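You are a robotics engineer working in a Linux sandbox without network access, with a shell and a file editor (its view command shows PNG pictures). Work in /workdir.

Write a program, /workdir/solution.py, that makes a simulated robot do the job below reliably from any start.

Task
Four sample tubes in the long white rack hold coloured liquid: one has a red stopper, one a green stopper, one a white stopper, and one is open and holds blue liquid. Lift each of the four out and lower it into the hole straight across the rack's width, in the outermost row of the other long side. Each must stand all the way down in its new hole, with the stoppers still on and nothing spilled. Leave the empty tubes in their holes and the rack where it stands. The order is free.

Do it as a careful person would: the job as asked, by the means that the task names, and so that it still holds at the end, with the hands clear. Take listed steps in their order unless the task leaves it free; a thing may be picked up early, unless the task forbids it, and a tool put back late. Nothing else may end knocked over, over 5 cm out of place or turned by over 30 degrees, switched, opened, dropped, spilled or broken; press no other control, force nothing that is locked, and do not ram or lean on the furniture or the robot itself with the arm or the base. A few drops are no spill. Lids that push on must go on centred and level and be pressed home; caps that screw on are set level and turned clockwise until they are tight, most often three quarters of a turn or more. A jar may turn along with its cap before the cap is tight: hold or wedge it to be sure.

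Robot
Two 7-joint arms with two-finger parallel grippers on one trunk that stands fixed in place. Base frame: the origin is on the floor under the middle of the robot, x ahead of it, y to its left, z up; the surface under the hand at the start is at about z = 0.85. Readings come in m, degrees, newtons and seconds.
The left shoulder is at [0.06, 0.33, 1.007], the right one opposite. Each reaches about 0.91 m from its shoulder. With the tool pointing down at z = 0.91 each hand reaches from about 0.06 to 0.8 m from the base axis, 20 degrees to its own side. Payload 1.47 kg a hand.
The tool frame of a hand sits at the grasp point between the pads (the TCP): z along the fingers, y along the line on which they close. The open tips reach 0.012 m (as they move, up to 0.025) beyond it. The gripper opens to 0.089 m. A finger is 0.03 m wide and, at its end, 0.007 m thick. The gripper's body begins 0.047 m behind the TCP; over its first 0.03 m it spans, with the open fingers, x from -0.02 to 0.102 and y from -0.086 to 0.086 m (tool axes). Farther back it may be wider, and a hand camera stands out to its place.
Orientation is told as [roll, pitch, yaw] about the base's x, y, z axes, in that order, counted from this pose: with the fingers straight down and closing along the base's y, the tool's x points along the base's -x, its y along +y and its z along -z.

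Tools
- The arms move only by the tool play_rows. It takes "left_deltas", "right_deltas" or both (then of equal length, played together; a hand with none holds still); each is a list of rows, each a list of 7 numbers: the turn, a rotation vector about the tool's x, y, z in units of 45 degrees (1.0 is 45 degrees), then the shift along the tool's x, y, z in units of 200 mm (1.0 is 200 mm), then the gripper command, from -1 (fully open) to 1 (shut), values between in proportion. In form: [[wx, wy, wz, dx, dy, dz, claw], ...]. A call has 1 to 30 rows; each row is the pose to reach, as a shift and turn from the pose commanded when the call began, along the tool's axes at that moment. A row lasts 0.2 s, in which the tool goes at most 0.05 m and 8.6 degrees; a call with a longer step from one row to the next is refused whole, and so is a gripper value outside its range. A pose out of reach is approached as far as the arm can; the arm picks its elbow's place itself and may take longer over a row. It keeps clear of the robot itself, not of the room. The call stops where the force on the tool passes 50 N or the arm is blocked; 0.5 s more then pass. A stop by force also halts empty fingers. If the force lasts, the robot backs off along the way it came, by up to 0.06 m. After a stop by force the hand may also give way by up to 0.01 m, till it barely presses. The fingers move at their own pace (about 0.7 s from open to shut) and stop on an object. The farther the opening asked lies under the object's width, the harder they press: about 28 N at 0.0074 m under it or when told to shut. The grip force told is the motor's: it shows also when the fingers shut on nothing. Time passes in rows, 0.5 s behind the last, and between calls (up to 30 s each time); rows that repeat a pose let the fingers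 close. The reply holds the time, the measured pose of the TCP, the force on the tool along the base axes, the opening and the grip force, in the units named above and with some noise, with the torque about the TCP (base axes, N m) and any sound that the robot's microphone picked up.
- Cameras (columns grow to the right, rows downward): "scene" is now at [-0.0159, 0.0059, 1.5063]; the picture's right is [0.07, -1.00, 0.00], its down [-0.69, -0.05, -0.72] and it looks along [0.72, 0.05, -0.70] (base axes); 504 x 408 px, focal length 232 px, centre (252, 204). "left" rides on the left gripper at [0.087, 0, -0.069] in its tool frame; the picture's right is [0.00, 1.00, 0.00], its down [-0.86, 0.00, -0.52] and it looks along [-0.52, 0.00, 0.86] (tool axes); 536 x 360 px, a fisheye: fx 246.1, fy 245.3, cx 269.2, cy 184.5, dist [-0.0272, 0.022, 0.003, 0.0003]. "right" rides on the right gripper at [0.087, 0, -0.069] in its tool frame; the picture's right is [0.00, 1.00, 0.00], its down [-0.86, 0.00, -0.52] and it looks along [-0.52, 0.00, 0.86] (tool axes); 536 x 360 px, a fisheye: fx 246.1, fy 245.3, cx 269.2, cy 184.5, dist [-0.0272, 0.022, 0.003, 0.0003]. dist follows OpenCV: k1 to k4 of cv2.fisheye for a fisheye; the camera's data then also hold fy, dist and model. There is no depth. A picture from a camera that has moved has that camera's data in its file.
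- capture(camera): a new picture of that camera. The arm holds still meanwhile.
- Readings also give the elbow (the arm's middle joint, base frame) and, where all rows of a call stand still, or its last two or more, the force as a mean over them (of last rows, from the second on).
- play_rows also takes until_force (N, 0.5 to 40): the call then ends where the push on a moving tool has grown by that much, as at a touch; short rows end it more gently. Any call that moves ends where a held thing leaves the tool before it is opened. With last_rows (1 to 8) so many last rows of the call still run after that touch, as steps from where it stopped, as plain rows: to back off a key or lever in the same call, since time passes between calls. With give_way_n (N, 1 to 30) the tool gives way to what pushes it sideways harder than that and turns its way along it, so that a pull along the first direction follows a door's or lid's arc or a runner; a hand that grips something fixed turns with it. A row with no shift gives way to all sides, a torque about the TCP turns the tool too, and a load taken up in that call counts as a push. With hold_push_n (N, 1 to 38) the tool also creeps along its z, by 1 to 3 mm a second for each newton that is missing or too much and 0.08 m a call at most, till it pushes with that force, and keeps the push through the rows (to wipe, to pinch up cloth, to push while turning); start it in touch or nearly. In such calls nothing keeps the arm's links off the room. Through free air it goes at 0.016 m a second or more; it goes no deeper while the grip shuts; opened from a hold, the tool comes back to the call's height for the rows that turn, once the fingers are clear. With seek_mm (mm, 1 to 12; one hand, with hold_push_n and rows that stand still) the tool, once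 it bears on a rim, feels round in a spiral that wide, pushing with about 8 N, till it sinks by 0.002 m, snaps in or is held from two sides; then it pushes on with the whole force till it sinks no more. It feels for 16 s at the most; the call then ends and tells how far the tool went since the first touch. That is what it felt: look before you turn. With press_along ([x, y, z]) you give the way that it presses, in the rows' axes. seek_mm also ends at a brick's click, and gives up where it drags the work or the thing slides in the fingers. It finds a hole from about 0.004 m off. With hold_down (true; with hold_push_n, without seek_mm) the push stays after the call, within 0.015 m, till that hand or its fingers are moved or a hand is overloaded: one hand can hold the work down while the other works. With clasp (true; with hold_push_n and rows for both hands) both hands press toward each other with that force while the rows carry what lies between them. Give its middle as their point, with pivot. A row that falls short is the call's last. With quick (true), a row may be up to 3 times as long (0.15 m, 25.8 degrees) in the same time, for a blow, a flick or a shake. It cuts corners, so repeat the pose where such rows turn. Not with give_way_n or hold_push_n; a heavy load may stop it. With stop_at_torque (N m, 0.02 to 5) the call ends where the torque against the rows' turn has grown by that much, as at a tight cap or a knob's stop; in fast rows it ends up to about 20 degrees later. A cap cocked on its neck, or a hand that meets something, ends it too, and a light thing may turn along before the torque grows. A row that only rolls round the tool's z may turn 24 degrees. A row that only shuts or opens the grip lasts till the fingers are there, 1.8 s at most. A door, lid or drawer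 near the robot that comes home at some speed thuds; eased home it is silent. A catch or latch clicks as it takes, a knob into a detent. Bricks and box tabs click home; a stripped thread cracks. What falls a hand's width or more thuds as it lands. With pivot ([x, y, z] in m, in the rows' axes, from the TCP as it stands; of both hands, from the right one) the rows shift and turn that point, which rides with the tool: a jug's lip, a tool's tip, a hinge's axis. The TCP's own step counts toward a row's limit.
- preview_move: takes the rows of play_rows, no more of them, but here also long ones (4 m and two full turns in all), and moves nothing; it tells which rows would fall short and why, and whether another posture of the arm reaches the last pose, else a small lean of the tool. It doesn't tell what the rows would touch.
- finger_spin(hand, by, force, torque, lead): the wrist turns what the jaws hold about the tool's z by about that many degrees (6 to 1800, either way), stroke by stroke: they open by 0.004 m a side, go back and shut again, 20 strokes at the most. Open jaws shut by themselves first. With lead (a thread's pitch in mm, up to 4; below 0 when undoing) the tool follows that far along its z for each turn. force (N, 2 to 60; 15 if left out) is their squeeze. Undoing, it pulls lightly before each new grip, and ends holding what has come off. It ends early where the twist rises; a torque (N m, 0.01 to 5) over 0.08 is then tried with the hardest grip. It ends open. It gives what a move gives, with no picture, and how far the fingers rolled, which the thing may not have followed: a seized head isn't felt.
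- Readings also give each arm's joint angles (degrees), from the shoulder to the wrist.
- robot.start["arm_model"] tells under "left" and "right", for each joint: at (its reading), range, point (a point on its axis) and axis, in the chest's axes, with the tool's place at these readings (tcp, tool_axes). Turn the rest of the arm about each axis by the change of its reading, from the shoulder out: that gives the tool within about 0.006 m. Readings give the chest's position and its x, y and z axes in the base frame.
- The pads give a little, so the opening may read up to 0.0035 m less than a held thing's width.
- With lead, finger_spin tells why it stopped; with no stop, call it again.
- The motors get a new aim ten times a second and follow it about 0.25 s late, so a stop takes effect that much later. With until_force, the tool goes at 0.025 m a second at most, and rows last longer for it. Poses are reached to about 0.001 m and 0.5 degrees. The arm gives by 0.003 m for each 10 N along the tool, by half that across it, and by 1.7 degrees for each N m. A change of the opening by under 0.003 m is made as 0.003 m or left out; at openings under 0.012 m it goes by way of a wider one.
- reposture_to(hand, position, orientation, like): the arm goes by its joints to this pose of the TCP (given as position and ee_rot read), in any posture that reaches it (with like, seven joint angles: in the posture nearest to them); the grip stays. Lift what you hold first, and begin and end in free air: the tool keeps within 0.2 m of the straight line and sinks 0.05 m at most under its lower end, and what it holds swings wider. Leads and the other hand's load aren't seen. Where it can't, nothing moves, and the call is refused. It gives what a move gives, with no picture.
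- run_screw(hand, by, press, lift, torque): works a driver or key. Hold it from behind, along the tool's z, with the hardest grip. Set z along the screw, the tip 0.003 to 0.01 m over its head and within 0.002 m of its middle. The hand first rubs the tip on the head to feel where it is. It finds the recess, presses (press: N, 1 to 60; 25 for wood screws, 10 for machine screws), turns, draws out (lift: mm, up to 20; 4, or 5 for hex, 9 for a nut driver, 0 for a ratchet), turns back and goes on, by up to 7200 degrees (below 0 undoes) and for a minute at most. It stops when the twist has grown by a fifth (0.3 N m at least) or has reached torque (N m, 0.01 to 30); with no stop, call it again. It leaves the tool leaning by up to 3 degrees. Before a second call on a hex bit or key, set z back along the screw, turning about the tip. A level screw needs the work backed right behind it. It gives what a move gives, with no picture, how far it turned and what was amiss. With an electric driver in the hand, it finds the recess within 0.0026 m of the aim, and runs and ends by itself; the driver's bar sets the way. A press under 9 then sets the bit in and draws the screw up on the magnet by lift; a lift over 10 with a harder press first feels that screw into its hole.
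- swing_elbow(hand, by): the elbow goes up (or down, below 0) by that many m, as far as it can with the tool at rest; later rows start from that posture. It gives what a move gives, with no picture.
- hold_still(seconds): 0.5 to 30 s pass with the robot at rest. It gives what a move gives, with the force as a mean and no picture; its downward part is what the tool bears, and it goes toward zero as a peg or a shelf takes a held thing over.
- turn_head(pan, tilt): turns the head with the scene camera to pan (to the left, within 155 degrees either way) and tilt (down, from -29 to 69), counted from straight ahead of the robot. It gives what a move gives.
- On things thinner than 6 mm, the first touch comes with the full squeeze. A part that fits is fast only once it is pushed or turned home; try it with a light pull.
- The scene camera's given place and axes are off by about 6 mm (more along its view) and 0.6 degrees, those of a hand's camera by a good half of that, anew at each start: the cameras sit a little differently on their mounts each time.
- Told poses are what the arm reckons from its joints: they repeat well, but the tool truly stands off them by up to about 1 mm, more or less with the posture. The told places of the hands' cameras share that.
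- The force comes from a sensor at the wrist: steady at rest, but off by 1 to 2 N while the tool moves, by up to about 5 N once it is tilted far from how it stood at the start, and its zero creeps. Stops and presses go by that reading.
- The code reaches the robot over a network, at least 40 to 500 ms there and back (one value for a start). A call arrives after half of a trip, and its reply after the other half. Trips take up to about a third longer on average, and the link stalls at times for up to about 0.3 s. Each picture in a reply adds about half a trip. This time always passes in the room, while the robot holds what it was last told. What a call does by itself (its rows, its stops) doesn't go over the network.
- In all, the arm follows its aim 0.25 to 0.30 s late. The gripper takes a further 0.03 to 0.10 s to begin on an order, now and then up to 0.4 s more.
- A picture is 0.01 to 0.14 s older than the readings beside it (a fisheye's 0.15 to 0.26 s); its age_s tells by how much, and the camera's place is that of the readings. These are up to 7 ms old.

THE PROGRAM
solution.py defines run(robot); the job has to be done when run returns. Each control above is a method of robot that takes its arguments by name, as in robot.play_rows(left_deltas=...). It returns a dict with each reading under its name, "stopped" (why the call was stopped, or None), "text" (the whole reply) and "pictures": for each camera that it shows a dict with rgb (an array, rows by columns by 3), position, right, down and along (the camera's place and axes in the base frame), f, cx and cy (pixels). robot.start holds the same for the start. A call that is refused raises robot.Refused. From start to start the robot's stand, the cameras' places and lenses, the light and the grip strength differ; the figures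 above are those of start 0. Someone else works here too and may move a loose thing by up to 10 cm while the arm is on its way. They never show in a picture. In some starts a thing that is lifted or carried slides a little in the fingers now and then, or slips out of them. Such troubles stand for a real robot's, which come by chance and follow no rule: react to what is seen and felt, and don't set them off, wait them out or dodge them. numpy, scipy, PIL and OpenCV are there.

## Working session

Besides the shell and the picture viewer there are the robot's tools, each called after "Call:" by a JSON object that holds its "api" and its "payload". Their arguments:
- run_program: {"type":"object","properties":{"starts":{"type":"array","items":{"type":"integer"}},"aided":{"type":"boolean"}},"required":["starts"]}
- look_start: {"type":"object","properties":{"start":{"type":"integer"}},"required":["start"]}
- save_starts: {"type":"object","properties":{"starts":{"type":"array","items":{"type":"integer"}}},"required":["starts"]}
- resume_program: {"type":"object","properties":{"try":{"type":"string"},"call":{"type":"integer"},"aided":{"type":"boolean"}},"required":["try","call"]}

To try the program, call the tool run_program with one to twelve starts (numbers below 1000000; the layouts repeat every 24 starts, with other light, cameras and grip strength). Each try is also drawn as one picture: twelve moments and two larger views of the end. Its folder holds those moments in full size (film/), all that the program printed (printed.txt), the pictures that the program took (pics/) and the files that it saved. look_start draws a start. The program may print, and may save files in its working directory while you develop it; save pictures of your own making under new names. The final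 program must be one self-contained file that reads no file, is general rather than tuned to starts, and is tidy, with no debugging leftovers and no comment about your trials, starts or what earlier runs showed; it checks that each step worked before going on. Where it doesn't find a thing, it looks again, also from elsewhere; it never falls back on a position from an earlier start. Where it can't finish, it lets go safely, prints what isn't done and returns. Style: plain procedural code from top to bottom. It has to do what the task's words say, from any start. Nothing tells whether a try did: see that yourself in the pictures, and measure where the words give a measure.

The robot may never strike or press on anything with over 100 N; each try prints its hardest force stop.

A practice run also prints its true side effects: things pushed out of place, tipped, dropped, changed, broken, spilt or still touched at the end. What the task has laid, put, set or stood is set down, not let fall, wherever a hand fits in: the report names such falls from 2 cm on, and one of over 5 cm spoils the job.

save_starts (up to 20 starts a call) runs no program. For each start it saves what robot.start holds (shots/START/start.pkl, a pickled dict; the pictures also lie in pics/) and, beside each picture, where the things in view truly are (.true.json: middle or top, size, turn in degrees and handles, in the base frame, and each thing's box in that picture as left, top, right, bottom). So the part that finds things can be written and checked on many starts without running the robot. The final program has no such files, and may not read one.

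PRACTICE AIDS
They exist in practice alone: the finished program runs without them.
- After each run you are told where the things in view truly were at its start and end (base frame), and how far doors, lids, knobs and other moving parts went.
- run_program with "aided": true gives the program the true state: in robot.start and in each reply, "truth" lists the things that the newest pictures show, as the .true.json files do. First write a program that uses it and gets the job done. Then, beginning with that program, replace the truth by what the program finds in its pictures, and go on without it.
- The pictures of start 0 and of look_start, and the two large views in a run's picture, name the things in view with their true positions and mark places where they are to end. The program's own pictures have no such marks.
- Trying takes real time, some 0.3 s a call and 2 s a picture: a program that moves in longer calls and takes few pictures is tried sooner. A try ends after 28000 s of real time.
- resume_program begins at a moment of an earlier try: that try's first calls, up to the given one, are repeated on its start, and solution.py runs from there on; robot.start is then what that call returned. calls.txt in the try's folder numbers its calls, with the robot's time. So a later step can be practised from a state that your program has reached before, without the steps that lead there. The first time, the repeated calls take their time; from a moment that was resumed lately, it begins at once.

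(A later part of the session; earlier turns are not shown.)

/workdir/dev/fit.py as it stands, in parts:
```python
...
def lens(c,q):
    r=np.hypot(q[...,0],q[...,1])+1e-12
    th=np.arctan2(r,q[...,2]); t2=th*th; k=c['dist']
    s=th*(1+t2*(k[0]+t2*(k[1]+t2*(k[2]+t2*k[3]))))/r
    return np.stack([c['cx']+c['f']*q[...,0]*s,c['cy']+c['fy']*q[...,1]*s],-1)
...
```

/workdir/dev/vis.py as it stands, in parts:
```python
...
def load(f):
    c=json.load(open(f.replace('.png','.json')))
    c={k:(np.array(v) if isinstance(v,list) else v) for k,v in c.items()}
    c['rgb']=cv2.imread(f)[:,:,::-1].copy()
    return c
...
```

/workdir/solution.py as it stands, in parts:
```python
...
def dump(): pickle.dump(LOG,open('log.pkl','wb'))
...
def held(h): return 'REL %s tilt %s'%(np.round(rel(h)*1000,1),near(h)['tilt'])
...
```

```bash
cd /workdir; cat > dev/sol.py <<'E'
"""Moves the four sample tubes straight across the rack with one hand, guided by that hand's camera.

Poses are 4 x 4 matrices and lengths are in metres. The rack's frame lies in the middle of its top
plate: x across the rows, away from the robot, y along them, z up. A place is (row, column).
"""
from types import SimpleNamespace

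import cv2
import numpy as np
from scipy.ndimage import gaussian_filter, map_coordinates
from scipy.spatial.transform import Rotation

# The rack and its tubes. Tops are heights over the plate for a tube that stands all the way down.
BENCH_HEIGHT = 0.85
RACK_HEIGHT = 0.1025
ROWS, COLUMNS = 4, 15
ROW_PITCH, COLUMN_PITCH = 0.02162, 0.01522
HOLE_RADIUS = 0.0068
HOLE_DEPTH = 0.0645
TUBE_RADIUS = 0.006
TUBE_TOP = 0.0355
STOPPER_TOP = 0.0465
OUTER_PLACES = [(row, column) for row in (0, ROWS - 1) for column in range(COLUMNS)]

# The least score by which each sample counts as seen.
SAMPLES = {'red-stoppered': 0.35, 'green-stoppered': 0.2, 'white-stoppered': 0.8, 'open blue': 0.12}

# The hand.
UP = np.array([0.0, 0.0, 1.0])
TOOL_DOWN = np.diag([-1.0, 1.0, -1.0])
CAMERA_PLACE = np.array([0.0867, 0.0, -0.0686])
CAMERA_AXES = Rotation.from_euler('zy', [90, -31.15], degrees=True).as_matrix()
WIDE, NARROW, SHUT = 0.089, 0.026, 0.0
SIDES = {'left': 1, 'right': -1}

# Places of the TCP over the bench, for the left hand; the right one mirrors them.
PARKED = (0.33, 0.36, 1.2)
LOOKOUTS = [(0.42, 0.05, 1.2), (0.58, 0.15, 1.2), (0.5, 0.35, 1.2), (0.3, 0.2, 1.2)]

# Views of the rack: the TCP's place in the rack's frame, and the tool's pitch in degrees.
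SURVEY = [((0.01, 0.0, 0.13), 0), ((-0.004, 0.05, 0.1), -25), ((-0.004, -0.05, 0.1), -25)]

# Heights over the plate. In the end columns the fingertips have to stay above the rack's end wall.
TCP_CLEAR = 0.09
TCP_GRIP, TCP_GRIP_AT_END = 0.0345, 0.042
FOOT_CLEAR, FOOT_NEAR, FOOT_ENTERED = 0.055, 0.008, -0.011

# Sideways offsets, tried in turn while the foot catches on a hole's rim.
NUDGES = 0.0008 * np.array([(0, 0, 0), (0, 0, 0), (1, 0, 0), (-1, 0, 0), (0, 1, 0), (0, -1, 0),
                            (1.5, 1, 0), (-1.5, -1, 0), (1.5, -1, 0), (-1.5, 1, 0)])


class Trouble(Exception):
    """A step did not work."""


# Geometry

def frame(position=(0, 0, 0), axes=np.eye(3)):
    pose = np.eye(4)
    pose[:3, :3], pose[:3, 3] = axes, position
    return pose


def turn(rotation_vector):
    return Rotation.from_rotvec(rotation_vector).as_matrix()


def into(pose, points):
    return (points - pose[:3, 3]) @ pose[:3, :3]


def out_of(pose, points):
    return points @ pose[:3, :3].T + pose[:3, 3]


def unit(vectors):
    return vectors / np.linalg.norm(vectors, axis=-1, keepdims=True)


def circle(radius, angles):
    return radius * np.stack([np.cos(angles), np.sin(angles), 0 * angles], -1)


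def flat_grid(half_x, half_y, cell):
    x, y = np.mgrid[-half_x:half_x + cell / 2:cell, -half_y:half_y + cell / 2:cell]
    return np.stack([x, y, 0 * x], -1)


def hole(row, column):
    """The middle of a hole's mouth in the rack's frame."""
    row, column = np.broadcast_arrays(row, column)
    return np.stack([(row - (ROWS - 1) / 2) * ROW_PITCH, (column - (COLUMNS - 1) / 2) * COLUMN_PITCH, 0 * row], -1)


# Fitting outlines to pictures

def project(picture, points):
    """The pixels of points in the camera's frame, through the fisheye lens."""
    radius = np.hypot(points[..., 0], points[..., 1]) + 1e-12
    angle = np.arctan2(radius, points[..., 2])
    bent = angle * np.polyval([*picture['dist'][::-1], 1], angle ** 2)
    return points[..., :2] * (bent / radius)[..., None] * [picture['f'], picture['fy']] + [picture['cx'], picture['cy']]


def colours(picture, points):
    """The colours seen at a two-dimensional array of points in the camera's frame."""
    pixels = project(picture, points).astype(np.float32)
    return cv2.remap(picture['rgb'], pixels[..., 0], pixels[..., 1], cv2.INTER_LINEAR).astype(np.float32)


def gradient_of(grey):
    return [gaussian_filter(grey.astype(float), 0.8, order=order) for order in ((0, 1), (1, 0))]


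def trace(picture, lines):
    """The middle pixel and the normal of each piece of some polylines. Normals point from dark to bright."""
    corners = project(picture, lines)
    along = unit(np.diff(corners, axis=-2))
    return (corners[..., 1:, :] + corners[..., :-1, :]) / 2, along[..., ::-1] * [-1, 1]


def slope_at(gradient, pixels, normals):
    right, down = (map_coordinates(part, [pixels[..., 1], pixels[..., 0]], order=3) for part in gradient)
    return right * normals[..., 0] + down * normals[..., 1]


def find_edges(gradient, pixels, normals, reach, least_slope):
    """How many pixels along each normal the steepest edge lies; infinity where there is none."""
    steps = np.arange(-reach, reach + 0.01, 0.5)
    slopes = slope_at(gradient, pixels[..., None, :] + normals[..., None, :] * steps[:, None], normals[..., None, :])
    peak = slopes[..., 1:-1].argmax(-1)
    before, top, after = (np.take_along_axis(slopes, peak[..., None] + k, -1)[..., 0] for k in range(3))
    offsets = steps[peak + 1] + 0.25 * (after - before) / np.maximum(2 * top - before - after, 1e-6)
    return np.where((top > least_slope) & (top > before) & (top > after), offsets, np.inf)


def fit_outline(picture, gradient, outline, spread, reaches, least_slope):
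    """Robustly fits the polylines outline(x) to the edges, for x of about the size of spread.

    Gives x and the share of the outline that then lies on an edge.
    """
    x, identity = np.zeros(len(spread)), np.eye(len(spread))
    for reach in reaches:
        pixels, normals = trace(picture, outline(x * spread))
        offsets = find_edges(gradient, pixels, normals, reach, least_slope).ravel()
        found = np.isfinite(offsets)
        moved = [trace(picture, outline((x + 0.01 * axis) * spread))[0] for axis in identity]
        jacobian = np.array([((m - pixels) * normals).sum(-1).ravel()[found] / 0.01 for m in moved])
        misses = offsets[found]
        for _ in range(6):
            weighted = jacobian * 10 / (1 + (5 * misses / reach) ** 2)
            step = np.linalg.solve(weighted @ jacobian.T + identity, weighted @ offsets[found] - x)
            misses = offsets[found] - step @ jacobian
        x += step
    return x * spread, np.sum(abs(misses) < 0.5) / len(offsets)


# Seeing the rack

def rims(rows, columns, radius):
    return hole(np.array(rows)[:, None], np.array(columns))[..., None, :] + circle(radius, np.linspace(0, 2 * np.pi, 25))


def search_rack(picture, camera):
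    """The rack's rough pose in the base frame, from matching its grid of holes to the picture as seen from above."""
    cell = 0.002
    plate, area = flat_grid(0.042, 0.116, cell), flat_grid(0.26, 0.26, cell)
    centres = hole(np.arange(ROWS)[:, None], np.arange(COLUMNS)).reshape(-1, 3)
    gap = np.linalg.norm(plate[:, :, None] - centres, axis=-1).min(-1) - HOLE_RADIUS
    template = np.clip(gap / cell + 0.5, 0, 1).astype(np.float32)
    best, pose = -np.inf, None
    for height in BENCH_HEIGHT + RACK_HEIGHT + np.arange(-0.015, 0.016, 0.005):
        middle = camera[:3, 3] + camera[:3, 2] * (height - camera[2, 3]) / camera[2, 2]
        grey = colours(picture, into(camera, middle + area)).mean(2)
        detail = np.clip(grey - gaussian_filter(grey, 3), -15, 15)
        for yaw in range(-90, 90, 3):
            turned = cv2.warpAffine(detail, cv2.getRotationMatrix2D([len(area) // 2] * 2, -yaw, 1), detail.shape)
            _, score, _, (j, i) = cv2.minMaxLoc(cv2.matchTemplate(turned, template, cv2.TM_CCOEFF_NORMED))
            if score > best:
                best, pose = score, frame(middle, turn(UP * np.radians(yaw))) @ frame(area[i, j] - plate[0, 0])
    return pose


def fit_rack(picture, guess):
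    """Refines the rack's pose in the camera's frame on the rims of its holes. Gives None if they don't fit."""
    gradient = gradient_of(np.log(np.maximum(picture['rgb'].mean(2), 60)))
    spread = np.array([0.005] * 3 + [0.01] * 3 + [0.0002])

    def outline(x):
        return out_of(guess @ frame(x[:3], turn(x[3:6])), rims(range(ROWS), range(COLUMNS), HOLE_RADIUS + x[6]))

    for _ in range(3):
        x, share = fit_outline(picture, gradient, outline, spread, (4, 3, 2, 1.5, 1.5), 0.015)
        guess = guess @ frame(x[:3], turn(x[3:6]))
        # The grid repeats, so make sure that no shift by whole holes covers more rims.
        beyond = out_of(guess, rims(range(-3, ROWS + 3), range(-7, COLUMNS + 7), HOLE_RADIUS + x[6]))
        seen = np.mean(abs(find_edges(gradient, *trace(picture, beyond), 1.5, 0.015)) < 0.5, -1)
        covered = np.lib.stride_tricks.sliding_window_view(seen ** 2, (ROWS, COLUMNS)).sum((2, 3))
        if covered.max() < covered[3, 7] + 0.5:
            return guess if share > 0.5 else None
        guess = guess @ frame(hole(*np.unravel_index(covered.argmax(), covered.shape)) - hole(3, 7))
    return None


def finger_edges(opening):
    """The outlines of the two wide open fingers in the tool's frame, as the hand's camera sees them."""
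    ends = np.array([[(0.017, 0.0062, 0.0062), (0.017, 0.0062, -0.0058)],
                     [(0.017, 0.002, 0.0082), (0.017, 0.0052, 0.0082)],
                     [(-0.009, 0, 0.0099), (0.009, 0, 0.0099)],
                     [(-0.0134, 0, -0.02), (-0.0134, 0, 0.006)]]) + [0, opening / 2, 0]
    lines = np.linspace(ends[:, 0], ends[:, 1], 11, axis=1)
    return np.concatenate([lines[:, ::-1], lines * [1, -1, 1]])


def fit_mount(views, opening):
    """The camera's true pose on the hand: its axes from the plate being level, its place from the fingers."""
    in_tool = [view.tool[2, :3] for view in views] + list(np.eye(3))
    in_camera = [view.rack[:3, 2] for view in views] + list(CAMERA_AXES)
    axes = Rotation.align_vectors(in_tool, in_camera, [1] * len(views) + [0.05] * 3)[0].as_matrix()
    # Only the fingers are dark in all the views.
    brightest = np.max([view.picture['rgb'].mean(2) for view in views], 0)
    shift, share = fit_outline(views[0].picture, gradient_of(np.minimum(brightest, 110)),
                               lambda x: into(frame(CAMERA_PLACE + x, axes), finger_edges(opening)),
                               np.full(3, 0.005), (20, 14, 10, 6, 4, 2, 1.5), 4)
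    return frame(CAMERA_PLACE + shift, axes) if share > 0.6 else None


# Seeing the tubes

def purity(rgb, channel):
    """How far one colour channel stands out over the other two, as the median of each row of colours."""
    others = np.delete(rgb, channel, -1).max(-1)
    return np.median((rgb[..., channel] - others) / (rgb[..., channel] + 0.05), -1)


def sample_scores(view):
    """For each sample, how much each outer hole looks as if that sample stood in it."""
    def seen(points):
        return colours(view.picture, out_of(view.rack, points))

    plate = np.percentile(seen(hole(np.arange(ROWS - 1)[:, None] + 0.5, np.arange(COLUMNS))), 70, axis=(0, 1))
    mouths = hole(*np.transpose(OUTER_PLACES))[:, None]
    disc = np.concatenate([circle(radius, np.arange(12) * np.pi / 6) for radius in (0.002, 0.0045)])
    stopper = seen(mouths + disc + UP * STOPPER_TOP) / plate
    facing = unit((into(view.rack, np.zeros(3)) - mouths) * [1, 1, 0]) * 0.7 * TUBE_RADIUS
    liquid = seen(mouths + facing + np.linspace(0, 0.006, 7)[:, None] * UP) / plate
    dark, bright = np.percentile(stopper.min(-1), [15, 85], axis=1)
    return purity(stopper, 0), purity(stopper, 1), dark - (bright - dark), purity(liquid, 2)


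def find_samples(views):
    """The places of the samples that the views agree on."""
    places = {}
    for (name, least), scores in zip(SAMPLES.items(), np.mean([sample_scores(view) for view in views], 0)):
        score, place = max(pair for pair in zip(scores, OUTER_PLACES) if pair[1] not in places.values())
        if score > least:
            places[name] = place
    return places


def tube_profile(picture, mount, start, length):
    """The colour pattern down a held tube's near side (lip, label, liquid), in steps of a quarter millimetre."""
    depths = start + np.arange(0, length, 0.00025)
    wall = circle(TUBE_RADIUS, np.radians(np.linspace(-45, 45, 19))) + depths[:, None, None] * UP
    profile = np.log(colours(picture, into(mount, wall)).mean(1) + 10)
    return profile - gaussian_filter(profile, (16, 0))


def find_slide(picture, mount, tube):
    """How far the tube has slid down in the fingers since it was gripped, or None if it isn't seen."""
    before = tube_profile(tube.picture, mount, tube.lip - 0.004, 0.032)
    now = tube_profile(picture, mount, tube.lip - 0.014, 0.072)
    scores = cv2.matchTemplate(now, before, cv2.TM_CCOEFF_NORMED).ravel()
    return scores.argmax() * 0.00025 - 0.01 if scores.max() > 0.7 else None


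def foot_edges(mount, foot, radius):
    """The outline of a held tube's round foot in the camera's frame."""
    upward = unit(-foot)
    centre = foot + upward * TUBE_RADIUS
    sight = unit(centre - mount[:3, 3])
    side = unit(np.cross(upward, sight))
    bend = centre + circle(radius, np.linspace(0, np.pi, 19)) @ np.array([side, np.cross(side, sight), sight])
    wall = np.linspace(0.003, 0.03, 10)[:, None] * upward
    return into(mount, np.concatenate([bend[0] + wall[::-1], bend, bend[-1] + wall]))


def find_foot(picture, mount, depth):
    """Where the held tube's foot, known to lie at this depth, is in the tool's frame, or None if it isn't seen."""
    radius = 0.95 * TUBE_RADIUS
    gradient = gradient_of(picture['rgb'].min(2))
    guesses = flat_grid(0.025, 0.005, 0.001).reshape(-1, 3) + UP * depth
    outlines = np.array([foot_edges(mount, guess, radius) for guess in guesses])
    guess = guesses[slope_at(gradient, *trace(picture, outlines)).sum(1).argmax()]
    x, share = fit_outline(picture, gradient, lambda x: foot_edges(mount, guess + x * [1, 1, 0], radius + x[2]),
                           np.array([0.002, 0.002, 0.0003]), (2.5, 2, 1.5), 5)
    return guess + x * [1, 1, 0] if share > 0.6 else None


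# Moving the hand

def reading(rig, name):
    return rig.readings[f'{rig.hand}_{name}']


def tool_pose(rig):
    axes = Rotation.from_euler('xyz', reading(rig, 'ee_rot'), degrees=True).as_matrix() @ TOOL_DOWN
    return frame(reading(rig, 'position'), axes)


def use_hand(rig, hand):
    rig.hand = hand
    rig.aim, rig.opening, rig.mount = tool_pose(rig), WIDE, frame(CAMERA_PLACE, CAMERA_AXES)


def try_move(rig, goal, step=0.04, **guard):
    """Moves the hand straight to a pose and lets it settle. Tells whether it got there without a stop."""
    change = np.linalg.inv(rig.aim) @ goal
    shift, twist = change[:3, 3], Rotation.from_matrix(change[:3, :3]).as_rotvec(degrees=True)
    count = int(np.clip(np.ceil(max(np.linalg.norm(shift) / step, np.linalg.norm(twist) / 8)), 1, 28))
    parts = [*(np.arange(count) + 1) / count, 1, 1]
    rows = [np.r_[twist * part / 45, shift * part / 0.2, 1 - 2 * rig.opening / WIDE].tolist() for part in parts]
    rig.readings = rig.robot.play_rows(**{f'{rig.hand}_deltas': rows}, **guard)
    reached = tool_pose(rig)
    arrived = not rig.readings['stopped'] and np.linalg.norm(reached[:3, 3] - goal[:3, 3]) < 0.004
    rig.aim = goal if arrived else reached
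    return arrived


def move(rig, goal, step=0.04, **guard):
    if not try_move(rig, goal, step, **guard):
        raise Trouble(f"the hand fell short ({rig.readings['stopped'] or 'out of reach'})")


def set_fingers(rig, opening):
    rig.opening = opening
    try_move(rig, rig.aim)


def holds_tube(rig):
    return rig.opening == SHUT and 0.009 < reading(rig, 'width') < 0.017


def over_bench(rig, place):
    return frame(np.multiply(place, [1, SIDES[rig.hand], 1]), TOOL_DOWN)


def over_rack(rig, point, pitch=0):
    """The tool's pose at a point of the rack's frame, pointing down, with the fingers closing along the rows."""
    yaw = np.degrees(np.arctan2(rig.rack[1, 0], rig.rack[0, 0]))
    axes = Rotation.from_euler('yz', [pitch, yaw], degrees=True).as_matrix() @ TOOL_DOWN
    return frame(out_of(rig.rack, np.multiply(point, [1, 1, 0])) + UP * point[2], axes)


def upright_at(rig, tube, point):
    """The tool's pose that holds the tube upright with its foot at a point of the rack's frame."""
    return over_rack(rig, point) @ frame(axes=turn(np.cross(unit(tube.foot), UP))) @ frame(-tube.foot)


def offset_from(rig, place, point=np.zeros(3)):
    """Where a point of the tool's frame is, counted from a hole's mouth along the rack's axes."""
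    return into(rig.rack, out_of(tool_pose(rig), point)) - hole(*place)


def rise(rig, height, **guard):
    """Takes the TCP straight up until it is at least this far over the plate."""
    lift = rig.rack[2, 3] + height - rig.aim[2, 3]
    if lift > 0.001:
        move(rig, frame(UP * lift) @ rig.aim, 0.01, **guard)


# Looking

def look(rig):
    """Takes a picture and measures the rack in it anew, searching all of the picture if it has moved."""
    picture = rig.robot.capture(camera=rig.hand)['pictures'][rig.hand]
    tool = tool_pose(rig)
    camera = tool @ rig.mount
    seen = None if rig.rack is None else fit_rack(picture, np.linalg.inv(camera) @ rig.rack)
    if seen is None:
        seen = fit_rack(picture, np.linalg.inv(camera) @ search_rack(picture, camera))
    if seen is None:
        raise Trouble('the rack is not in view')
    rig.rack = camera @ seen
    return SimpleNamespace(picture=picture, tool=tool, rack=seen)


def look_around(rig):
    """Looks for the rack from where the hand is and then from the lookouts. Tells whether it was found."""
    for lookout in [None, *LOOKOUTS]:
        try:
            if lookout:
                move(rig, over_bench(rig, lookout))
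            look(rig)
            return True
        except Trouble:
            continue
    return False


def choose_hand(rig):
    """Finds the rack, parks the hand on the other side and takes up the hand on the rack's side."""
    for hand in SIDES:
        use_hand(rig, hand)
        move(rig, over_bench(rig, PARKED))
    for hand in SIDES:
        use_hand(rig, hand)
        if look_around(rig):
            break
        move(rig, over_bench(rig, PARKED))
    else:
        raise Trouble('the rack was not found')
    nearer = 'left' if rig.rack[1, 3] > 0.02 else 'right'
    if nearer != rig.hand:
        move(rig, over_bench(rig, PARKED))
        use_hand(rig, nearer)


def survey(rig, wanted):
    """Views the rack from several sides, and again from other places until the wanted samples are seen."""
    places = {}
    for shift in ((0, 0, 0), (-0.015, 0.02, 0.01), (0.015, -0.02, 0.02)):
        try:
            rig.opening = WIDE
            views = []
            for point, pitch in SURVEY:
                move(rig, over_rack(rig, np.add(point, shift), pitch))
                views.append(look(rig))
        except Trouble:
            if not look_around(rig):
                break
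            continue
        mount = fit_mount(views, reading(rig, 'width'))
        if mount is not None:
            rig.mount, rig.rack = mount, views[-1].tool @ mount @ views[-1].rack
            places = find_samples(views)
            if set(wanted) <= set(places):
                break
    return places


# Handling a tube

def grip(rig, place):
    """Grips the top of the tube that stands at a place, and notes how it sits in the hand."""
    grip_height = TCP_GRIP_AT_END if place[1] in (0, COLUMNS - 1) else TCP_GRIP
    rig.opening = NARROW
    for _ in range(4):
        rise(rig, TCP_CLEAR)
        move(rig, over_rack(rig, hole(*place) + UP * TCP_CLEAR))
        look(rig)
        if np.hypot(*offset_from(rig, place)[:2]) > 0.003:
            continue
        move(rig, over_rack(rig, hole(*place) + UP * grip_height), 0.005, until_force=4)
        look(rig)
        if all(abs(offset_from(rig, place) - UP * grip_height) < [0.002, 0.001, 0.0015]):
            break
    else:
        raise Trouble('the fingers could not be centred on the tube')
    set_fingers(rig, SHUT)
    if not holds_tube(rig):
        raise Trouble('the fingers found no tube')
    picture = look(rig).picture
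    height = offset_from(rig, place)[2]
    return SimpleNamespace(source=place, picture=picture, lip=height - TUBE_TOP, foot=UP * (height + HOLE_DEPTH))


def watch(rig, tube, foot_in_view=True):
    """Measures the rack and the held tube's foot anew. Tells whether the tube was seen."""
    if not holds_tube(rig):
        raise Trouble('the tube has left the fingers')
    picture = look(rig).picture
    slide = find_slide(picture, rig.mount, tube)
    if slide is None:
        return False
    tube.foot[2] = tube.lip + TUBE_TOP + HOLE_DEPTH + slide
    foot = find_foot(picture, rig.mount, tube.foot[2]) if foot_in_view else tube.foot
    if foot is not None:
        tube.foot = foot
    return foot is not None


def line_up(rig, tube, place, height):
    """Brings the foot to a height over a hole. Only the tube's own hole is approached without seeing the foot."""
    for _ in range(4):
        move(rig, upright_at(rig, tube, hole(*place) + UP * height), 0.01)
        seen = watch(rig, tube) or place == tube.source
        miss = np.linalg.norm(offset_from(rig, place, tube.foot) - UP * height)
        if seen and miss < 0.0015 + 0.04 * height:
            return
        if miss > 0.008:
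            rise(rig, FOOT_CLEAR + tube.foot[2])
            move(rig, upright_at(rig, tube, hole(*place) + UP * FOOT_CLEAR), 0.01)
    raise Trouble('the tube could not be lined up with the hole')


def stand(rig, tube, place):
    """Lifts the held tube clear of the others, carries it over a hole and lowers it to the hole's floor."""
    rise(rig, FOOT_CLEAR + tube.foot[2], until_force=4)
    if not holds_tube(rig):
        raise Trouble('the tube has left the fingers')
    line_up(rig, tube, place, FOOT_CLEAR)
    for nudge in NUDGES:
        line_up(rig, tube, place, FOOT_NEAR)
        mouth = hole(*place) + nudge
        try_move(rig, upright_at(rig, tube, mouth + UP * 0.003), 0.002, until_force=2)
        if try_move(rig, upright_at(rig, tube, mouth + UP * FOOT_ENTERED), 0.001, until_force=2):
            try_move(rig, upright_at(rig, tube, hole(*place) - UP * (HOLE_DEPTH + 0.003)), 0.003, until_force=4)
            watch(rig, tube, foot_in_view=False)
            if offset_from(rig, place, tube.foot)[2] < 0.003 - HOLE_DEPTH:
                return
        rise(rig, FOOT_NEAR + tube.foot[2])
    raise Trouble('the tube does not go down the hole')


def transfer(rig, source, goal):
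    """Moves one tube. If that fails it is stood back where it came from, or else in a hole between the two."""
    tube = grip(rig, source)
    for place in (goal, source, *[(row, source[1]) for row in range(1, ROWS - 1)]):
        try:
            stand(rig, tube, place)
            break
        except Trouble as trouble:
            print(f'At hole {place}: {trouble}.')
            if not holds_tube(rig):
                break
    else:
        return False
    return True


def let_go(rig):
    """Takes the load off the tube, opens the fingers and draws them straight up."""
    rig.opening = NARROW
    try_move(rig, tool_pose(rig))
    rise(rig, TCP_CLEAR)


def run(robot):
    rig = SimpleNamespace(robot=robot, readings=robot.start, rack=None)
    places, goals = {}, {}
    try:
        choose_hand(rig)
        places = survey(rig, SAMPLES)
        goals = {name: (ROWS - 1 - row, column) for name, (row, column) in places.items()}
        for name in sorted(goals, key=goals.get):
            for _ in range(3):
                if places.get(name) in (None, goals[name]):
                    break
                try:
                    if not transfer(rig, places[name], goals[name]):
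                        print('Still held.')
                        return
                except Trouble as trouble:
                    print(f'The {name} tube: {trouble}.')
                let_go(rig)
                places = survey(rig, goals)
        move(rig, over_bench(rig, PARKED))
    except (Trouble, robot.Refused) as trouble:
        print(f'Stopped: {trouble}.')
    undone = [name for name in SAMPLES if name not in places or places[name] != goals[name]]
    print(f"Not done: the {', '.join(undone)} tube." if undone else 'All four tubes stand in their new holes.')
E
cat > dev/tail.py <<'E'


import pickle, time
_LOG=open('log.txt','w'); _V=[]
np.set_printoptions(precision=2,suppress=True,linewidth=250)
def _p(*a): print(*a,file=_LOG,flush=True)
_try_move=try_move
def try_move(rig,goal,step=0.04,**g):
    r=_try_move(rig,goal,step,**g); T=tool_pose(rig); R=rig.readings
    snd=[l for l in R['text'].split('\n') if 'sound' in l or 'hear' in l or 'out of reach' in l]
    _p('move',R['t'],rig.hand,T[:3,3]*1e3,'err',(T[:3,3]-goal[:3,3])*1e3,Rotation.from_matrix(T[:3,:3]@goal[:3,:3].T).as_rotvec(degrees=True),'F',R.get(rig.hand+'_mean force',R[rig.hand+'_force']),'w',reading(rig,'width'),g,r,(R['stopped'] or '')[:100],*snd)
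    return r
_look=look
def look(rig):
    v=_look(rig); _V.append(v); _p('   look',rig.rack[:3,3]*1e3,Rotation.from_matrix(rig.rack[:3,:3]).as_rotvec(degrees=True)); return v
_watch=watch
def watch(rig,tube,foot_in_view=True):
    r=_watch(rig,tube,foot_in_view); _p('   watch',r,'foot',tube.foot*1e3,'slide %.2f'%((tube.foot[2]-tube.lip-TUBE_TOP-HOLE_DEPTH)*1e3),'off',offset_from(rig,(0,tube.source[1]),tube.foot)*1e3); return r
_fs=find_samples
def find_samples(views):
    r=_fs(views); S=np.mean([sample_scores(v) for v in views],0); _p('   samples',r,np.sort(S,1)[:,-2:].ravel()); return r
_fm=fit_mount
def fit_mount(views,o):
    r=_fm(views,o); _p('   mount',None if r is None else ((r[:3,3]-CAMERA_PLACE)*1e3,Rotation.from_matrix(r[:3,:3]@CAMERA_AXES.T).as_rotvec(degrees=True))); return r
_run=run
def run(robot):
    try: _run(robot)
    finally: pickle.dump([vars(v) for v in _V],open('views.pkl','wb'))
E
cat dev/sol.py dev/tail.py > solution.py; python3 -c "import solution"; rm -f log.txt
cat > dev/u8.py <<'E'
import sys,pickle; sys.path.insert(0,'dev')
from sol import *
np.set_printoptions(precision=2,suppress=True,linewidth=220)
D=pickle.load(open('dev/views.pkl','rb'))
for run,V in D.items():
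    vs=[v for v in V if v.tag=='survey']; vs=[vs[0],vs[3],vs[1]]
    S=np.mean([sample_scores(v) for v in vs],0)
    print(run,list(find_samples(vs).values()),np.sort(S,1)[:,-2:].ravel(),(fit_mount(vs,vs[0].width)[:3,3]-CAMERA_PLACE)*1e3)
E
python3 dev/u8.py
```

```text
006_start0 [(3, 9), (3, 6), (3, 3), (3, 0)] [ 0.05  0.58 -0.01  0.37  0.67  1.05  0.02  0.17] [ 2.43  1.19 -4.29]
006_start1 [(3, 9), (3, 6), (3, 3), (3, 0)] [ 0.05  0.57 -0.    0.36  0.7   0.96  0.03  0.29] [-9.93  0.77  8.65]
006_start2 [(3, 9), (3, 6), (3, 3), (3, 0)] [ 0.05  0.57 -0.    0.36  0.68  1.03  0.02  0.27] [-0.98  2.    4.04]
006_start3 [(3, 9), (3, 6), (3, 3), (3, 0)] [ 0.06  0.6  -0.01  0.37  0.66  1.05  0.02  0.21] [-4.86  0.25  4.58]
006_start4 [(3, 9), (3, 6), (3, 3), (3, 0)] [ 0.05  0.58 -0.    0.38  0.65  0.97  0.04  0.33] [-0.26  3.04 -2.75]
006_start5 [(3, 9), (3, 6), (3, 3), (3, 0)] [ 0.05  0.56 -0.    0.36  0.68  1.04  0.02  0.28] [-0.75  5.41  3.8 ]
008_start10 [(3, 9), (3, 6), (3, 3), (3, 0)] [ 0.04  0.56 -0.    0.36  0.65  0.99  0.01  0.32] [ 2.76  4.62 -5.76]
008_start11 [(3, 9), (3, 6), (3, 3), (3, 0)] [ 0.05  0.58 -0.    0.36  0.63  0.96  0.01  0.34] [ 0.13  3.56 -3.36]
008_start12 [(3, 9), (3, 6), (3, 3), (3, 0)] [ 0.05  0.59 -0.    0.37  0.63  0.95  0.02  0.16] [ 0.93  3.25 -7.5 ]
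008_start13 [(3, 9), (3, 6), (3, 3), (3, 0)] [ 0.04  0.55 -0.    0.35  0.68  1.    0.02  0.26] [ 0.1   2.09 -4.4 ]
008_start6 [(3, 9), (3, 6), (3, 3), (3, 0)] [ 0.05  0.59 -0.01  0.38  0.66  1.03  0.03  0.19] [ 4.65 -3.18 -6.15]
008_start7 [(3, 9), (3, 6), (3, 3), (3, 0)] [ 0.04  0.57 -0.    0.36  0.66  1.01  0.02  0.31] [-0.86 -0.43  5.72]
008_start8 [(3, 9), (3, 6), (3, 3), (3, 0)] [ 0.05  0.57 -0.    0.37  0.66  0.97  0.03  0.28] [ 4.01  0.54 -7.06]
008_start9 [(3, 9), (3, 6), (3, 3), (3, 0)] [ 0.05  0.58 -0.01  0.36  0.66  1.01  0.03  0.18] [-0.95  2.83 -1.15]
```

Call:
{"api": "run_program", "payload": {"starts": [100]}}

```text
start 100: the program ran to its end; ended at 258 s after 135 calls; force stops 0; side effects: none; picture: runs/009_start100/film.png
truly, at the start (base frame, m): sample tube middle [0.496, -0.157, 0.937], turned -90.0 degrees; white rack front row hole 15 top [0.432, -0.157, 0.887], turned -90.0 degrees; sample tube middle [0.496, -0.111, 0.937], turned -90.0 degrees; white rack front row hole 12 top [0.432, -0.111, 0.887], turned -90.0 degrees; sample tube middle [0.496, -0.065, 0.937], turned -90.0 degrees; white rack front row hole 9 top [0.431, -0.066, 0.887], turned -90.0 degrees; sample tube middle [0.496, -0.019, 0.937], turned -90.0 degrees; white rack front row hole 6 top [0.431, -0.02, 0.887], turned -90.0 degrees; tube stopper middle [0.496, -0.019, 0.989], turned -90.0 degrees; glass test tube middle [0.432, 0.056, 0.937], turned -90.0 degrees; glass test tube middle [0.432, 0.041, 0.937], turned -90.0 degrees; glass test tube middle [0.432, 0.026, 0.937], turned -90.0 degrees; glass test tube middle [0.453, 0.056, 0.937], turned -90.0 degrees; glass test tube middle [0.475, 0.056, 0.937], turned -90.0 degrees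; tube stopper middle [0.496, -0.064, 0.989], turned -90.0 degrees; glass test tube middle [0.497, 0.056, 0.937], turned -90.0 degrees
truly, at the end (base frame, m): sample tube middle [0.43, -0.157, 0.937], turned -88.0 degrees; white rack front row hole 15 top [0.431, -0.157, 0.887], turned -90.0 degrees; sample tube middle [0.432, -0.112, 0.937], turned -90.0 degrees; white rack front row hole 12 top [0.431, -0.111, 0.887], turned -90.0 degrees; sample tube middle [0.432, -0.066, 0.937], turned -90.0 degrees; white rack front row hole 9 top [0.431, -0.066, 0.887], turned -90.0 degrees; sample tube middle [0.431, -0.021, 0.937], turned -77.0 degrees; white rack front row hole 6 top [0.431, -0.02, 0.887], turned -90.0 degrees; blank tube middle [0.472, 0.376, 0.905], turned -90.0 degrees; glass test tube middle [0.473, 0.401, 0.905], turned -90.0 degrees; glass test tube middle [0.473, 0.427, 0.905], turned -90.0 degrees; tube stopper middle [0.432, -0.112, 0.989], turned -90.0 degrees; glass test tube middle [0.499, 0.374, 0.905], turned -90.0 degrees; glass test tube middle [0.499, 0.401, 0.905], turned -90.0 degrees; glass test tube middle [0.497, 0.427, 0.905], turned -90.0 degrees; glass test tube middle [0.499, 0.453, 0.905], turned -90.0 degrees
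At hole (0, 9): the tube could not be lined up with the hole.
Not done: the red-stoppered, open blue tube.
```

```bash
cd /workdir; cut -c1-190 runs/009_start100/log.txt | grep -v '   look' | head -150
```

```text
move 2.9 left [ 329.6  360.4 1199.6] err [-0.4  0.4 -0.4] [0. 0. 0.] F [-0.15, 0.46, 0.04] w 0.0888 {} True 
move 4.9 right [ 329.8 -360.1 1200.3] err [-0.2 -0.1  0.3] [ 0.1 -0.2  0. ] F [-0.41, -0.53, 0.19] w 0.0888 {} True 
move 10.1 left [ 419.8   50.  1200.4] err [-0.2  0.   0.4] [0.1 0.  0. ] F [0.17, -0.49, 0.29] w 0.0888 {} True 
move 16.2 left [ 330.   359.7 1200.5] err [ 0.  -0.3  0.5] [0. 0. 0.] F [-0.2, 0.42, -0.06] w 0.0888 {} True 
move 19.2 right [ 472.5  -54.3 1086.7] err [ 0.2  -0.4  -1.69] [-0.2  0.  -0. ] F [0.22, 0.72, -0.32] w 0.0888 {} True 
move 24.5 right [ 459.4    2.6 1048.4] err [ 0.5  -0.54 -0.71] [-0.36  0.3  -0.25] F [0.04, 0.18, -0.09] w 0.0888 {} True 
move 27.0 right [ 460.8  -97.  1047.7] err [-0.13 -0.3  -0.89] [-0.18  0.2  -0.12] F [0.02, -0.33, 0.27] w 0.0888 {} True 
   mount (array([-1.22, -2.93, -3.57]), array([ 0.24,  0.15, -0.25]))
   samples {'red-stoppered': (3, 9), 'green-stoppered': (3, 6), 'white-stoppered': (3, 3), 'open blue': (3, 0)} [ 0.11  0.56 -0.01  0.34  0.67  0.98  0.02  0.26]
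move 30.1 right [ 496.7 -156.7 1041.9] err [ 0.02 -0.47 -0.73] [-0.2  0.2  0. ] F [-0.01, -0.07, 0.14] w 0.0255 {} True 
move 33.9 right [ 497.1 -157.1  994.1] err [ 0.3  -0.89 -0.94] [-0.2   0.2  -0.14] F [-0.1, 0.08, 0.13] w 0.0255 {'until_force': 4} True 
move 36.4 right [ 497.1 -157.1  994.2] err [ 0.3  -0.89 -0.84] [-0.2   0.2  -0.14] F [-0.24, 0.19, 0.19] w 0.0123 {} True 
move 43.1 right [ 496.7 -156.6 1112.9] err [-0.1  -0.39 -0.71] [-0.2   0.2  -0.14] F [0.04, -0.08, -0.07] w 0.0123 {'until_force': 4} True 
move 45.7 right [ 431.9 -157.6 1113. ] err [-0.07 -0.98 -0.71] [-0.2   0.3  -0.05] F [-0.06, 0.14, -0.18] w 0.0123 {} True 
   watch True foot [ -0.04   0.53 105.57] slide 0.00 off [-0.18 -0.88 54.6 ]
move 48.7 right [ 431.4 -156.9 1065.9] err [ 0.18 -0.3  -0.5 ] [0.09 0.28 0.08] F [-0.06, -0.04, -0.06] w 0.0123 {} True 
   watch True foot [ -0.05   0.49 105.57] slide 0.00 off [-0.69 -0.22  7.47]
move 51.4 right [ 431.7 -157.4 1060.7] err [ 0.16 -0.84 -0.73] [0.06 0.28 0.05] F [0.05, 0.14, 0.03] w 0.0123 {'until_force': 2} True 
move 55.7 right [ 431.5 -157.3 1046.5] err [-0.04 -0.74 -0.93] [0.06 0.28 0.05] F [-0.02, -0.01, -0.24] w 0.0123 {'until_force': 2} True 
move 60.4 right [ 431.8 -156.7  994.1] err [ 0.26 -0.14  3.17] [0.16 0.28 0.05] F [-0.2, 0.2, 0.7] w 0.0123 {'until_force': 4} False stopped in row 20 (right hand): the force on the tool cha
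   watch True foot [ -0.05   0.49 105.57] slide 0.00 off [  0.12   0.02 -64.51]
move 62.8 right [ 431.8 -156.7  994.1] err [0. 0. 0.] [0. 0. 0.] F [0.16, 0.01, 0.12] w 0.026 {} True 
move 65.0 right [ 431.1 -157.  1043.2] err [-0.7  -0.3   0.05] [0. 0. 0.] F [-0.08, -0.07, 0.37] w 0.026 {} True 
move 67.1 right [ 473.1  -49.8 1082.7] err [-0.47  0.13 -0.44] [-0.2   0.1   0.04] F [-0.11, 0.32, 0.3] w 0.0888 {} True 
move 69.9 right [ 459.3   -0.2 1051.9] err [-0.01 -0.06 -0.52] [-0.18  0.2  -0.16] F [0.06, 0.13, -0.01] w 0.0888 {} True 
move 72.4 right [ 459.8 -100.5 1052.3] err [-0.15 -0.37 -0.22] [ 0.09  0.1  -0.01] F [0.14, -0.47, 0.03] w 0.0888 {} True 
   mount (array([-1.14, -2.93, -3.5 ]), array([ 0.24,  0.09, -0.24]))
   samples {'red-stoppered': (3, 9), 'green-stoppered': (3, 6), 'white-stoppered': (3, 3), 'open blue': (0, 0)} [ 0.11  0.56 -0.    0.35  0.66  0.99  0.02  0.19]
move 75.4 right [ 495.6 -111.4 1042.6] err [-0.27 -0.35  0.06] [ 0.   -0.1   0.01] F [0.12, -0.04, 0.09] w 0.0255 {} True 
move 79.4 right [ 495.4 -111.4  987.4] err [-0.49 -0.45 -0.16] [ 0.1  -0.1   0.02] F [0.09, 0.03, 0.19] w 0.0255 {'until_force': 4} True 
move 81.9 right [ 495.4 -111.4  987.5] err [-0.49 -0.45 -0.06] [ 0.1  -0.1   0.02] F [0.07, -0.01, 0.28] w 0.0137 {} True 
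move 88.6 right [ 495.6 -111.3 1106.7] err [-0.29 -0.35 -0.45] [ 0.1  -0.2   0.02] F [-0.03, -0.13, 0.01] w 0.0137 {'until_force': 4} True 
move 91.2 right [ 431.2 -111.4 1107.7] err [ 0.01 -0.31  0.62] [ 0.1  -0.1  -0.01] F [-0.05, -0.04, 0.0] w 0.0137 {} True 
   watch True foot [-0.3  -0.15 98.9 ] slide 0.00 off [ 0.42 -0.6  55.52]
move 94.3 right [ 430.6 -111.2 1059.7] err [-0.52 -0.37 -0.48] [ 0.01 -0.28  0.06] F [0.1, 0.01, -0.14] w 0.0137 {} True 
   watch True foot [-0.21 -0.21 98.9 ] slide 0.00 off [-0.11 -0.33  7.56]
move 97.0 right [ 430.7 -111.1 1055. ] err [-0.39 -0.2  -0.14] [-0.02 -0.22  0.07] F [0.08, -0.06, -0.18] w 0.0137 {'until_force': 2} True 
move 101.0 right [ 430.6 -110.9 1040.5] err [-0.49  0.   -0.64] [-0.12 -0.22  0.07] F [-0.05, -0.11, -0.14] w 0.0137 {'until_force': 2} True 
move 105.8 right [ 431.2 -111.3  987.3] err [ 0.11 -0.4   2.66] [-0.12 -0.22  0.07] F [0.1, -0.2, 0.9] w 0.0137 {'until_force': 4} False stopped in row 20 (right hand): the force on the tool
   watch True foot [-0.21 -0.21 98.9 ] slide 0.00 off [  0.42  -0.59 -64.77]
move 108.1 right [ 431.2 -111.3  987.3] err [0. 0. 0.] [0. 0. 0.] F [-0.14, 0.02, 0.17] w 0.0263 {} True 
move 110.6 right [ 431.4 -111.6 1043.1] err [ 0.2  -0.3  -0.06] [0. 0. 0.] F [0.04, -0.01, 0.2] w 0.0263 {} True 
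move 112.4 right [ 473.2  -49.9 1083.2] err [-0.39  0.12  0.04] [-0.1   0.1   0.15] F [0.39, 0.25, 0.27] w 0.0888 {} True 
move 115.1 right [ 459.4    0.  1053.5] err [ 0.2  -0.01  0.42] [ 0.18  0.2  -0.17] F [-0.02, 0.34, 0.28] w 0.0888 {} True 
move 117.6 right [ 459.7 -100.  1052.5] err [-0.31  0.02 -0.2 ] [ 0.09 -0.3  -0.  ] F [-0.05, -0.68, 0.05] w 0.0888 {} True 
   mount (array([-1.05, -2.47, -3.36]), array([ 0.34,  0.03, -0.06]))
   samples {'red-stoppered': (3, 9), 'green-stoppered': (3, 6), 'white-stoppered': (0, 3), 'open blue': (0, 0)} [ 0.11  0.57 -0.    0.35  0.65  1.03  0.02  0.17]
move 120.5 right [ 496.3  -65.2 1042.7] err [-0.01 -0.04 -0.11] [-0.   -0.1  -0.08] F [0.32, 0.24, 0.0] w 0.0255 {} True 
move 124.8 right [496.3 -65.6 987.4] err [ 0.05 -0.33  0.05] [-0.   -0.2  -0.09] F [-0.13, 0.08, -0.1] w 0.0255 {'until_force': 4} True 
move 127.0 right [496.4 -65.6 987.4] err [ 0.15 -0.33  0.05] [-0.   -0.2  -0.09] F [-0.1, 0.12, 0.02] w 0.0137 {} True 
move 133.7 right [ 496.3  -65.3 1106.6] err [ 0.05 -0.03 -0.22] [-0.   -0.2  -0.09] F [-0.11, 0.16, -0.14] w 0.0137 {'until_force': 4} True 
move 136.3 right [ 431.2  -65.6 1106.7] err [-0.22 -0.39 -0.03] [ 0.1   0.2  -0.01] F [-0.17, -0.04, -0.12] w 0.0137 {} True 
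   watch True foot [ 0.62 -0.23 98.75] slide 0.00 off [-1.21 -0.13 54.85]
move 139.3 right [ 431.5  -65.3 1059.8] err [ 0.18  0.21 -0.05] [ 0.16  0.16 -0.07] F [0.2, 0.12, -0.2] w 0.0137 {} True 
   watch True foot [ 0.56 -0.29 98.75] slide 0.00 off [-0.14  0.29  8.01]
move 142.1 right [ 431.3  -65.2 1054.9] err [-0.1   0.18  0.11] [ 0.13  0.13 -0.01] F [0.06, 0.17, -0.08] w 0.0137 {'until_force': 2} True 
move 146.1 right [ 431.1  -65.  1041.1] err [-0.3   0.38  0.31] [ 0.13  0.13 -0.01] F [0.09, 0.11, -0.07] w 0.0137 {'until_force': 2} True 
move 151.0 right [431.9 -65.1 987.1] err [0.5  0.28 2.81] [ 0.13  0.13 -0.01] F [-0.2, 0.1, 0.3] w 0.0137 {'until_force': 4} False stopped in row 20 (right hand): the force on the tool chang
   watch True foot [ 0.56 -0.29 98.75] slide 0.00 off [  0.31   0.39 -64.58]
move 153.3 right [431.9 -65.1 987.2] err [0.  0.  0.1] [0. 0. 0.] F [-0.03, 0.19, 0.01] w 0.0263 {} True 
move 155.7 right [ 432.1  -65.2 1043.1] err [ 0.2  -0.1   0.13] [0. 0. 0.] F [-0.02, 0.16, 0.02] w 0.0263 {} True 
move 157.4 right [ 473.6  -50.  1082.9] err [-0.11  0.06 -0.08] [0.   0.   0.01] F [0.65, -0.13, 0.26] w 0.0888 {} True 
move 160.1 right [ 459.6   -0.1 1053.3] err [-0.16  0.15  0.18] [-0.09 -0.1   0.02] F [0.2, -0.04, -0.14] w 0.0888 {} True 
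move 162.4 right [ 459.6 -100.3 1053.4] err [-0.05 -0.17  0.76] [-0.09 -0.1  -0.13] F [-0.08, -0.35, -0.08] w 0.0888 {} True 
   mount (array([-0.95, -2.44, -3.3 ]), array([ 0.33, -0.03, -0.03]))
   samples {'red-stoppered': (3, 9), 'green-stoppered': (0, 6), 'white-stoppered': (0, 3), 'open blue': (0, 0)} [ 0.11  0.57 -0.    0.37  0.65  1.04  0.03  0.16]
move 165.3 right [ 496.7  -19.6 1043. ] err [0.29 0.1  0.11] [-0.1   0.    0.05] F [0.15, 0.12, -0.04] w 0.0255 {} True 
move 169.4 right [496.1 -19.5 987.5] err [ 0.3  -0.17 -0.43] [-0.1   0.   -0.12] F [0.24, 0.16, -0.03] w 0.0255 {'until_force': 4} True 
move 171.8 right [496.2 -19.5 987.6] err [ 0.4  -0.17 -0.33] [-0.1   0.   -0.12] F [0.15, 0.19, 0.06] w 0.0137 {} True 
move 178.5 right [ 495.8  -19.5 1106.7] err [-0.   -0.17 -0.33] [-0.1   0.   -0.12] F [0.02, 0.0, -0.02] w 0.0137 {'until_force': 4} True 
move 181.1 right [ 432.   -20.  1106.8] err [ 0.49 -0.26 -0.21] [-0.1   0.   -0.08] F [-0.16, 0.22, -0.05] w 0.0137 {} True 
   watch True foot [ 0.56 -0.17 98.89] slide 0.00 off [-0.01 -0.45 55.02]
move 184.4 right [ 431.6  -19.8 1059.7] err [ 0.08  0.06 -0.08] [ 0.2  -0.17 -0.03] F [-0.2, 0.1, -0.21] w 0.0137 {} True 
   watch True foot [ 0.45 -0.27 98.89] slide 0.00 off [0.49 0.11 7.87]
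move 187.2 right [ 431.5  -19.9 1054.7] err [-0.03 -0.24 -0.13] [ 0.14 -0.24 -0.06] F [-0.03, 0.03, 0.21] w 0.0137 {'until_force': 2} True 
move 191.2 right [ 431.2  -19.7 1041.3] err [-0.33 -0.04  0.47] [ 0.14 -0.24 -0.06] F [0.04, -0.01, -0.13] w 0.0137 {'until_force': 2} True 
move 194.3 right [ 432.2  -19.6 1012.9] err [ 0.67  0.06 28.57] [ 0.14 -0.24 -0.06] F [-0.2, -0.1, 0.7] w 0.0137 {'until_force': 4} False stopped in row 12 (right hand): the force on the too
   watch False foot [ 0.45 -0.27 98.89] slide 0.00 off [  1.05   0.47 -39.22]
move 197.2 right [ 431.8  -19.8 1060.1] err [-0.4  -0.2  -0.08] [0. 0. 0.] F [-0.04, -0.16, 0.1] w 0.0137 {} True 
move 198.7 right [ 430.7  -19.5 1059.5] err [-0.75  0.34 -0.61] [-0.36  0.26 -0.07] F [0.12, 0.0, -0.03] w 0.0137 {} True 
   watch False foot [ 0.45 -0.27 98.89] slide 0.00 off [-1.13 -0.21  7.66]
move 200.7 right [ 430.8  -19.5 1059.5] err [-0.58  0.41 -0.35] [-0.36  0.26 -0.11] F [0.12, 0.01, -0.01] w 0.0137 {} True 
   watch False foot [ 0.45 -0.27 98.89] slide 0.00 off [-1.15 -0.21  7.64]
move 202.9 right [ 430.7  -19.5 1059.5] err [-0.79  0.4  -0.36] [-0.36  0.26 -0.12] F [0.12, -0.01, -0.02] w 0.0137 {} True 
   watch False foot [ 0.45 -0.27 98.89] slide 0.00 off [-1.15 -0.23  7.63]
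move 205.1 right [ 430.7  -19.5 1059.5] err [-0.7   0.38 -0.37] [-0.36  0.26 -0.1 ] F [0.13, -0.01, 0.0] w 0.0137 {} True 
   watch False foot [ 0.45 -0.27 98.89] slide 0.00 off [-1.15 -0.23  7.6 ]
move 208.8 right [ 431.1  -20.  1106.1] err [-0.3  -0.12 -0.79] [-0.36  0.26 -0.1 ] F [-0.01, -0.07, 0.18] w 0.0137 {'until_force': 4} True 
move 211.4 right [ 495.8  -19.6 1106.2] err [-0.45  0.28 -0.69] [-0.26  0.26 -0.1 ] F [-0.07, -0.07, 0.17] w 0.0137 {} True 
   watch False foot [ 0.45 -0.27 98.89] slide 0.00 off [63.24 -0.34 54.95]
move 214.4 right [ 496.3  -19.6 1058.8] err [-0.5   0.07 -0.45] [-0.26  0.26 -0.01] F [0.06, 0.04, 0.12] w 0.0137 {} True 
   watch False foot [ 0.45 -0.27 98.89] slide 0.00 off [64.2  -0.31  6.74]
move 216.9 right [ 496.1  -20.  1054.7] err [-0.43 -0.28 -0.37] [-0.36  0.26 -0.07] F [-0.08, -0.04, 0.08] w 0.0137 {'until_force': 2} True 
move 221.1 right [ 496.   -19.7 1040.8] err [-0.53  0.02 -0.27] [-0.36  0.26 -0.07] F [-0.1, -0.02, 0.31] w 0.0137 {'until_force': 2} True 
move 226.2 right [496.2 -19.9 983.7] err [-0.33 -0.18 -0.87] [-0.36  0.36 -0.07] F [-0.09, 0.01, 0.27] w 0.0137 {'until_force': 4} True 
   watch False foot [ 0.45 -0.27 98.89] slide 0.00 off [ 64.12  -0.98 -68.38]
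move 228.3 right [495.2 -20.  982.7] err [-1.  -0.1 -1. ] [-0.  -0.1 -0. ] F [0.0, 0.06, 0.23] w 0.0263 {} True 
move 230.7 right [ 495.3  -19.7 1042.8] err [-0.9   0.2  -0.33] [-0.  -0.1 -0. ] F [0.19, -0.12, 0.27] w 0.0263 {} True 
move 232.3 right [ 473.3  -49.8 1082.2] err [-0.45  0.19 -0.94] [-0.3   0.3   0.23] F [-0.37, -0.15, 0.59] w 0.0888 {} True 
move 235.0 right [ 459.9   -0.4 1052.4] err [-0.32  0.01 -0.54] [-0.18  0.3   0.32] F [0.21, 0.3, 0.21] w 0.0888 {} True 
move 237.6 right [ 459.1 -100.7 1052.5] err [-0.87 -0.57 -0.02] [-0.18  0.3   0.25] F [-0.1, -0.47, 0.24] w 0.0888 {} True 
   mount (array([-1.02, -2.52, -3.36]), array([ 0.33,  0.02, -0.09]))
   samples {'green-stoppered': (0, 6), 'white-stoppered': (0, 3), 'open blue': (0, 0)} [ 0.1   0.11 -0.    0.37  0.67  1.05  0.03  0.13]
move 240.3 right [ 458.   -30.1 1092.3] err [-0.66  0.13 -0.59] [-0.    0.1   0.14] F [-0.14, 0.18, 0.66] w 0.0888 {} True 
move 243.1 right [ 444.    20.  1062.2] err [-1.03  0.16 -0.99] [-0.18  0.2   0.23] F [-0.11, 0.08, 0.11] w 0.0888 {} True 
move 245.6 right [ 444.1  -80.3 1062.7] err [-0.57 -0.18  0.06] [-0.18  0.2   0.26] F [-0.2, -0.52, 0.32] w 0.0888 {} True 
   mount (array([-1.16, -2.31, -3.5 ]), array([0.35, 0.1 , 0.02]))
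   samples {'green-stoppered': (0, 6), 'white-stoppered': (0, 3), 'open blue': (0, 0)} [ 0.11  0.11 -0.01  0.36  0.67  1.04  0.02  0.14]
move 248.5 right [ 488.4  -70.6 1102.4] err [-0.18 -0.27 -0.28] [-0.1   0.    0.17] F [0.26, -0.11, 0.49] w 0.0888 {} True 
move 251.2 right [ 474.   -20.3 1072.3] err [-0.97  0.15 -0.41] [-0.27  0.1   0.19] F [0.3, 0.09, 0.22] w 0.0888 {} True 
move 253.7 right [ 473.8 -120.6 1072.3] err [-0.52 -0.54 -0.36] [-0.18  0.1   0.25] F [-0.18, -0.37, 0.42] w 0.0888 {} True 
   mount (array([-0.98, -2.44, -3.31]), array([ 0.34, -0.03, -0.04]))
   samples {'green-stoppered': (0, 6), 'white-stoppered': (0, 3)} [ 0.05  0.06 -0.    0.37  0.66  1.    0.02  0.05]
move 257.5 right [ 329.9 -359.8 1200.7] err [-0.1  0.2  0.7] [-0.1  0.3  0.3] F [-0.44, -0.73, 0.25] w 0.0888 {} True 
```

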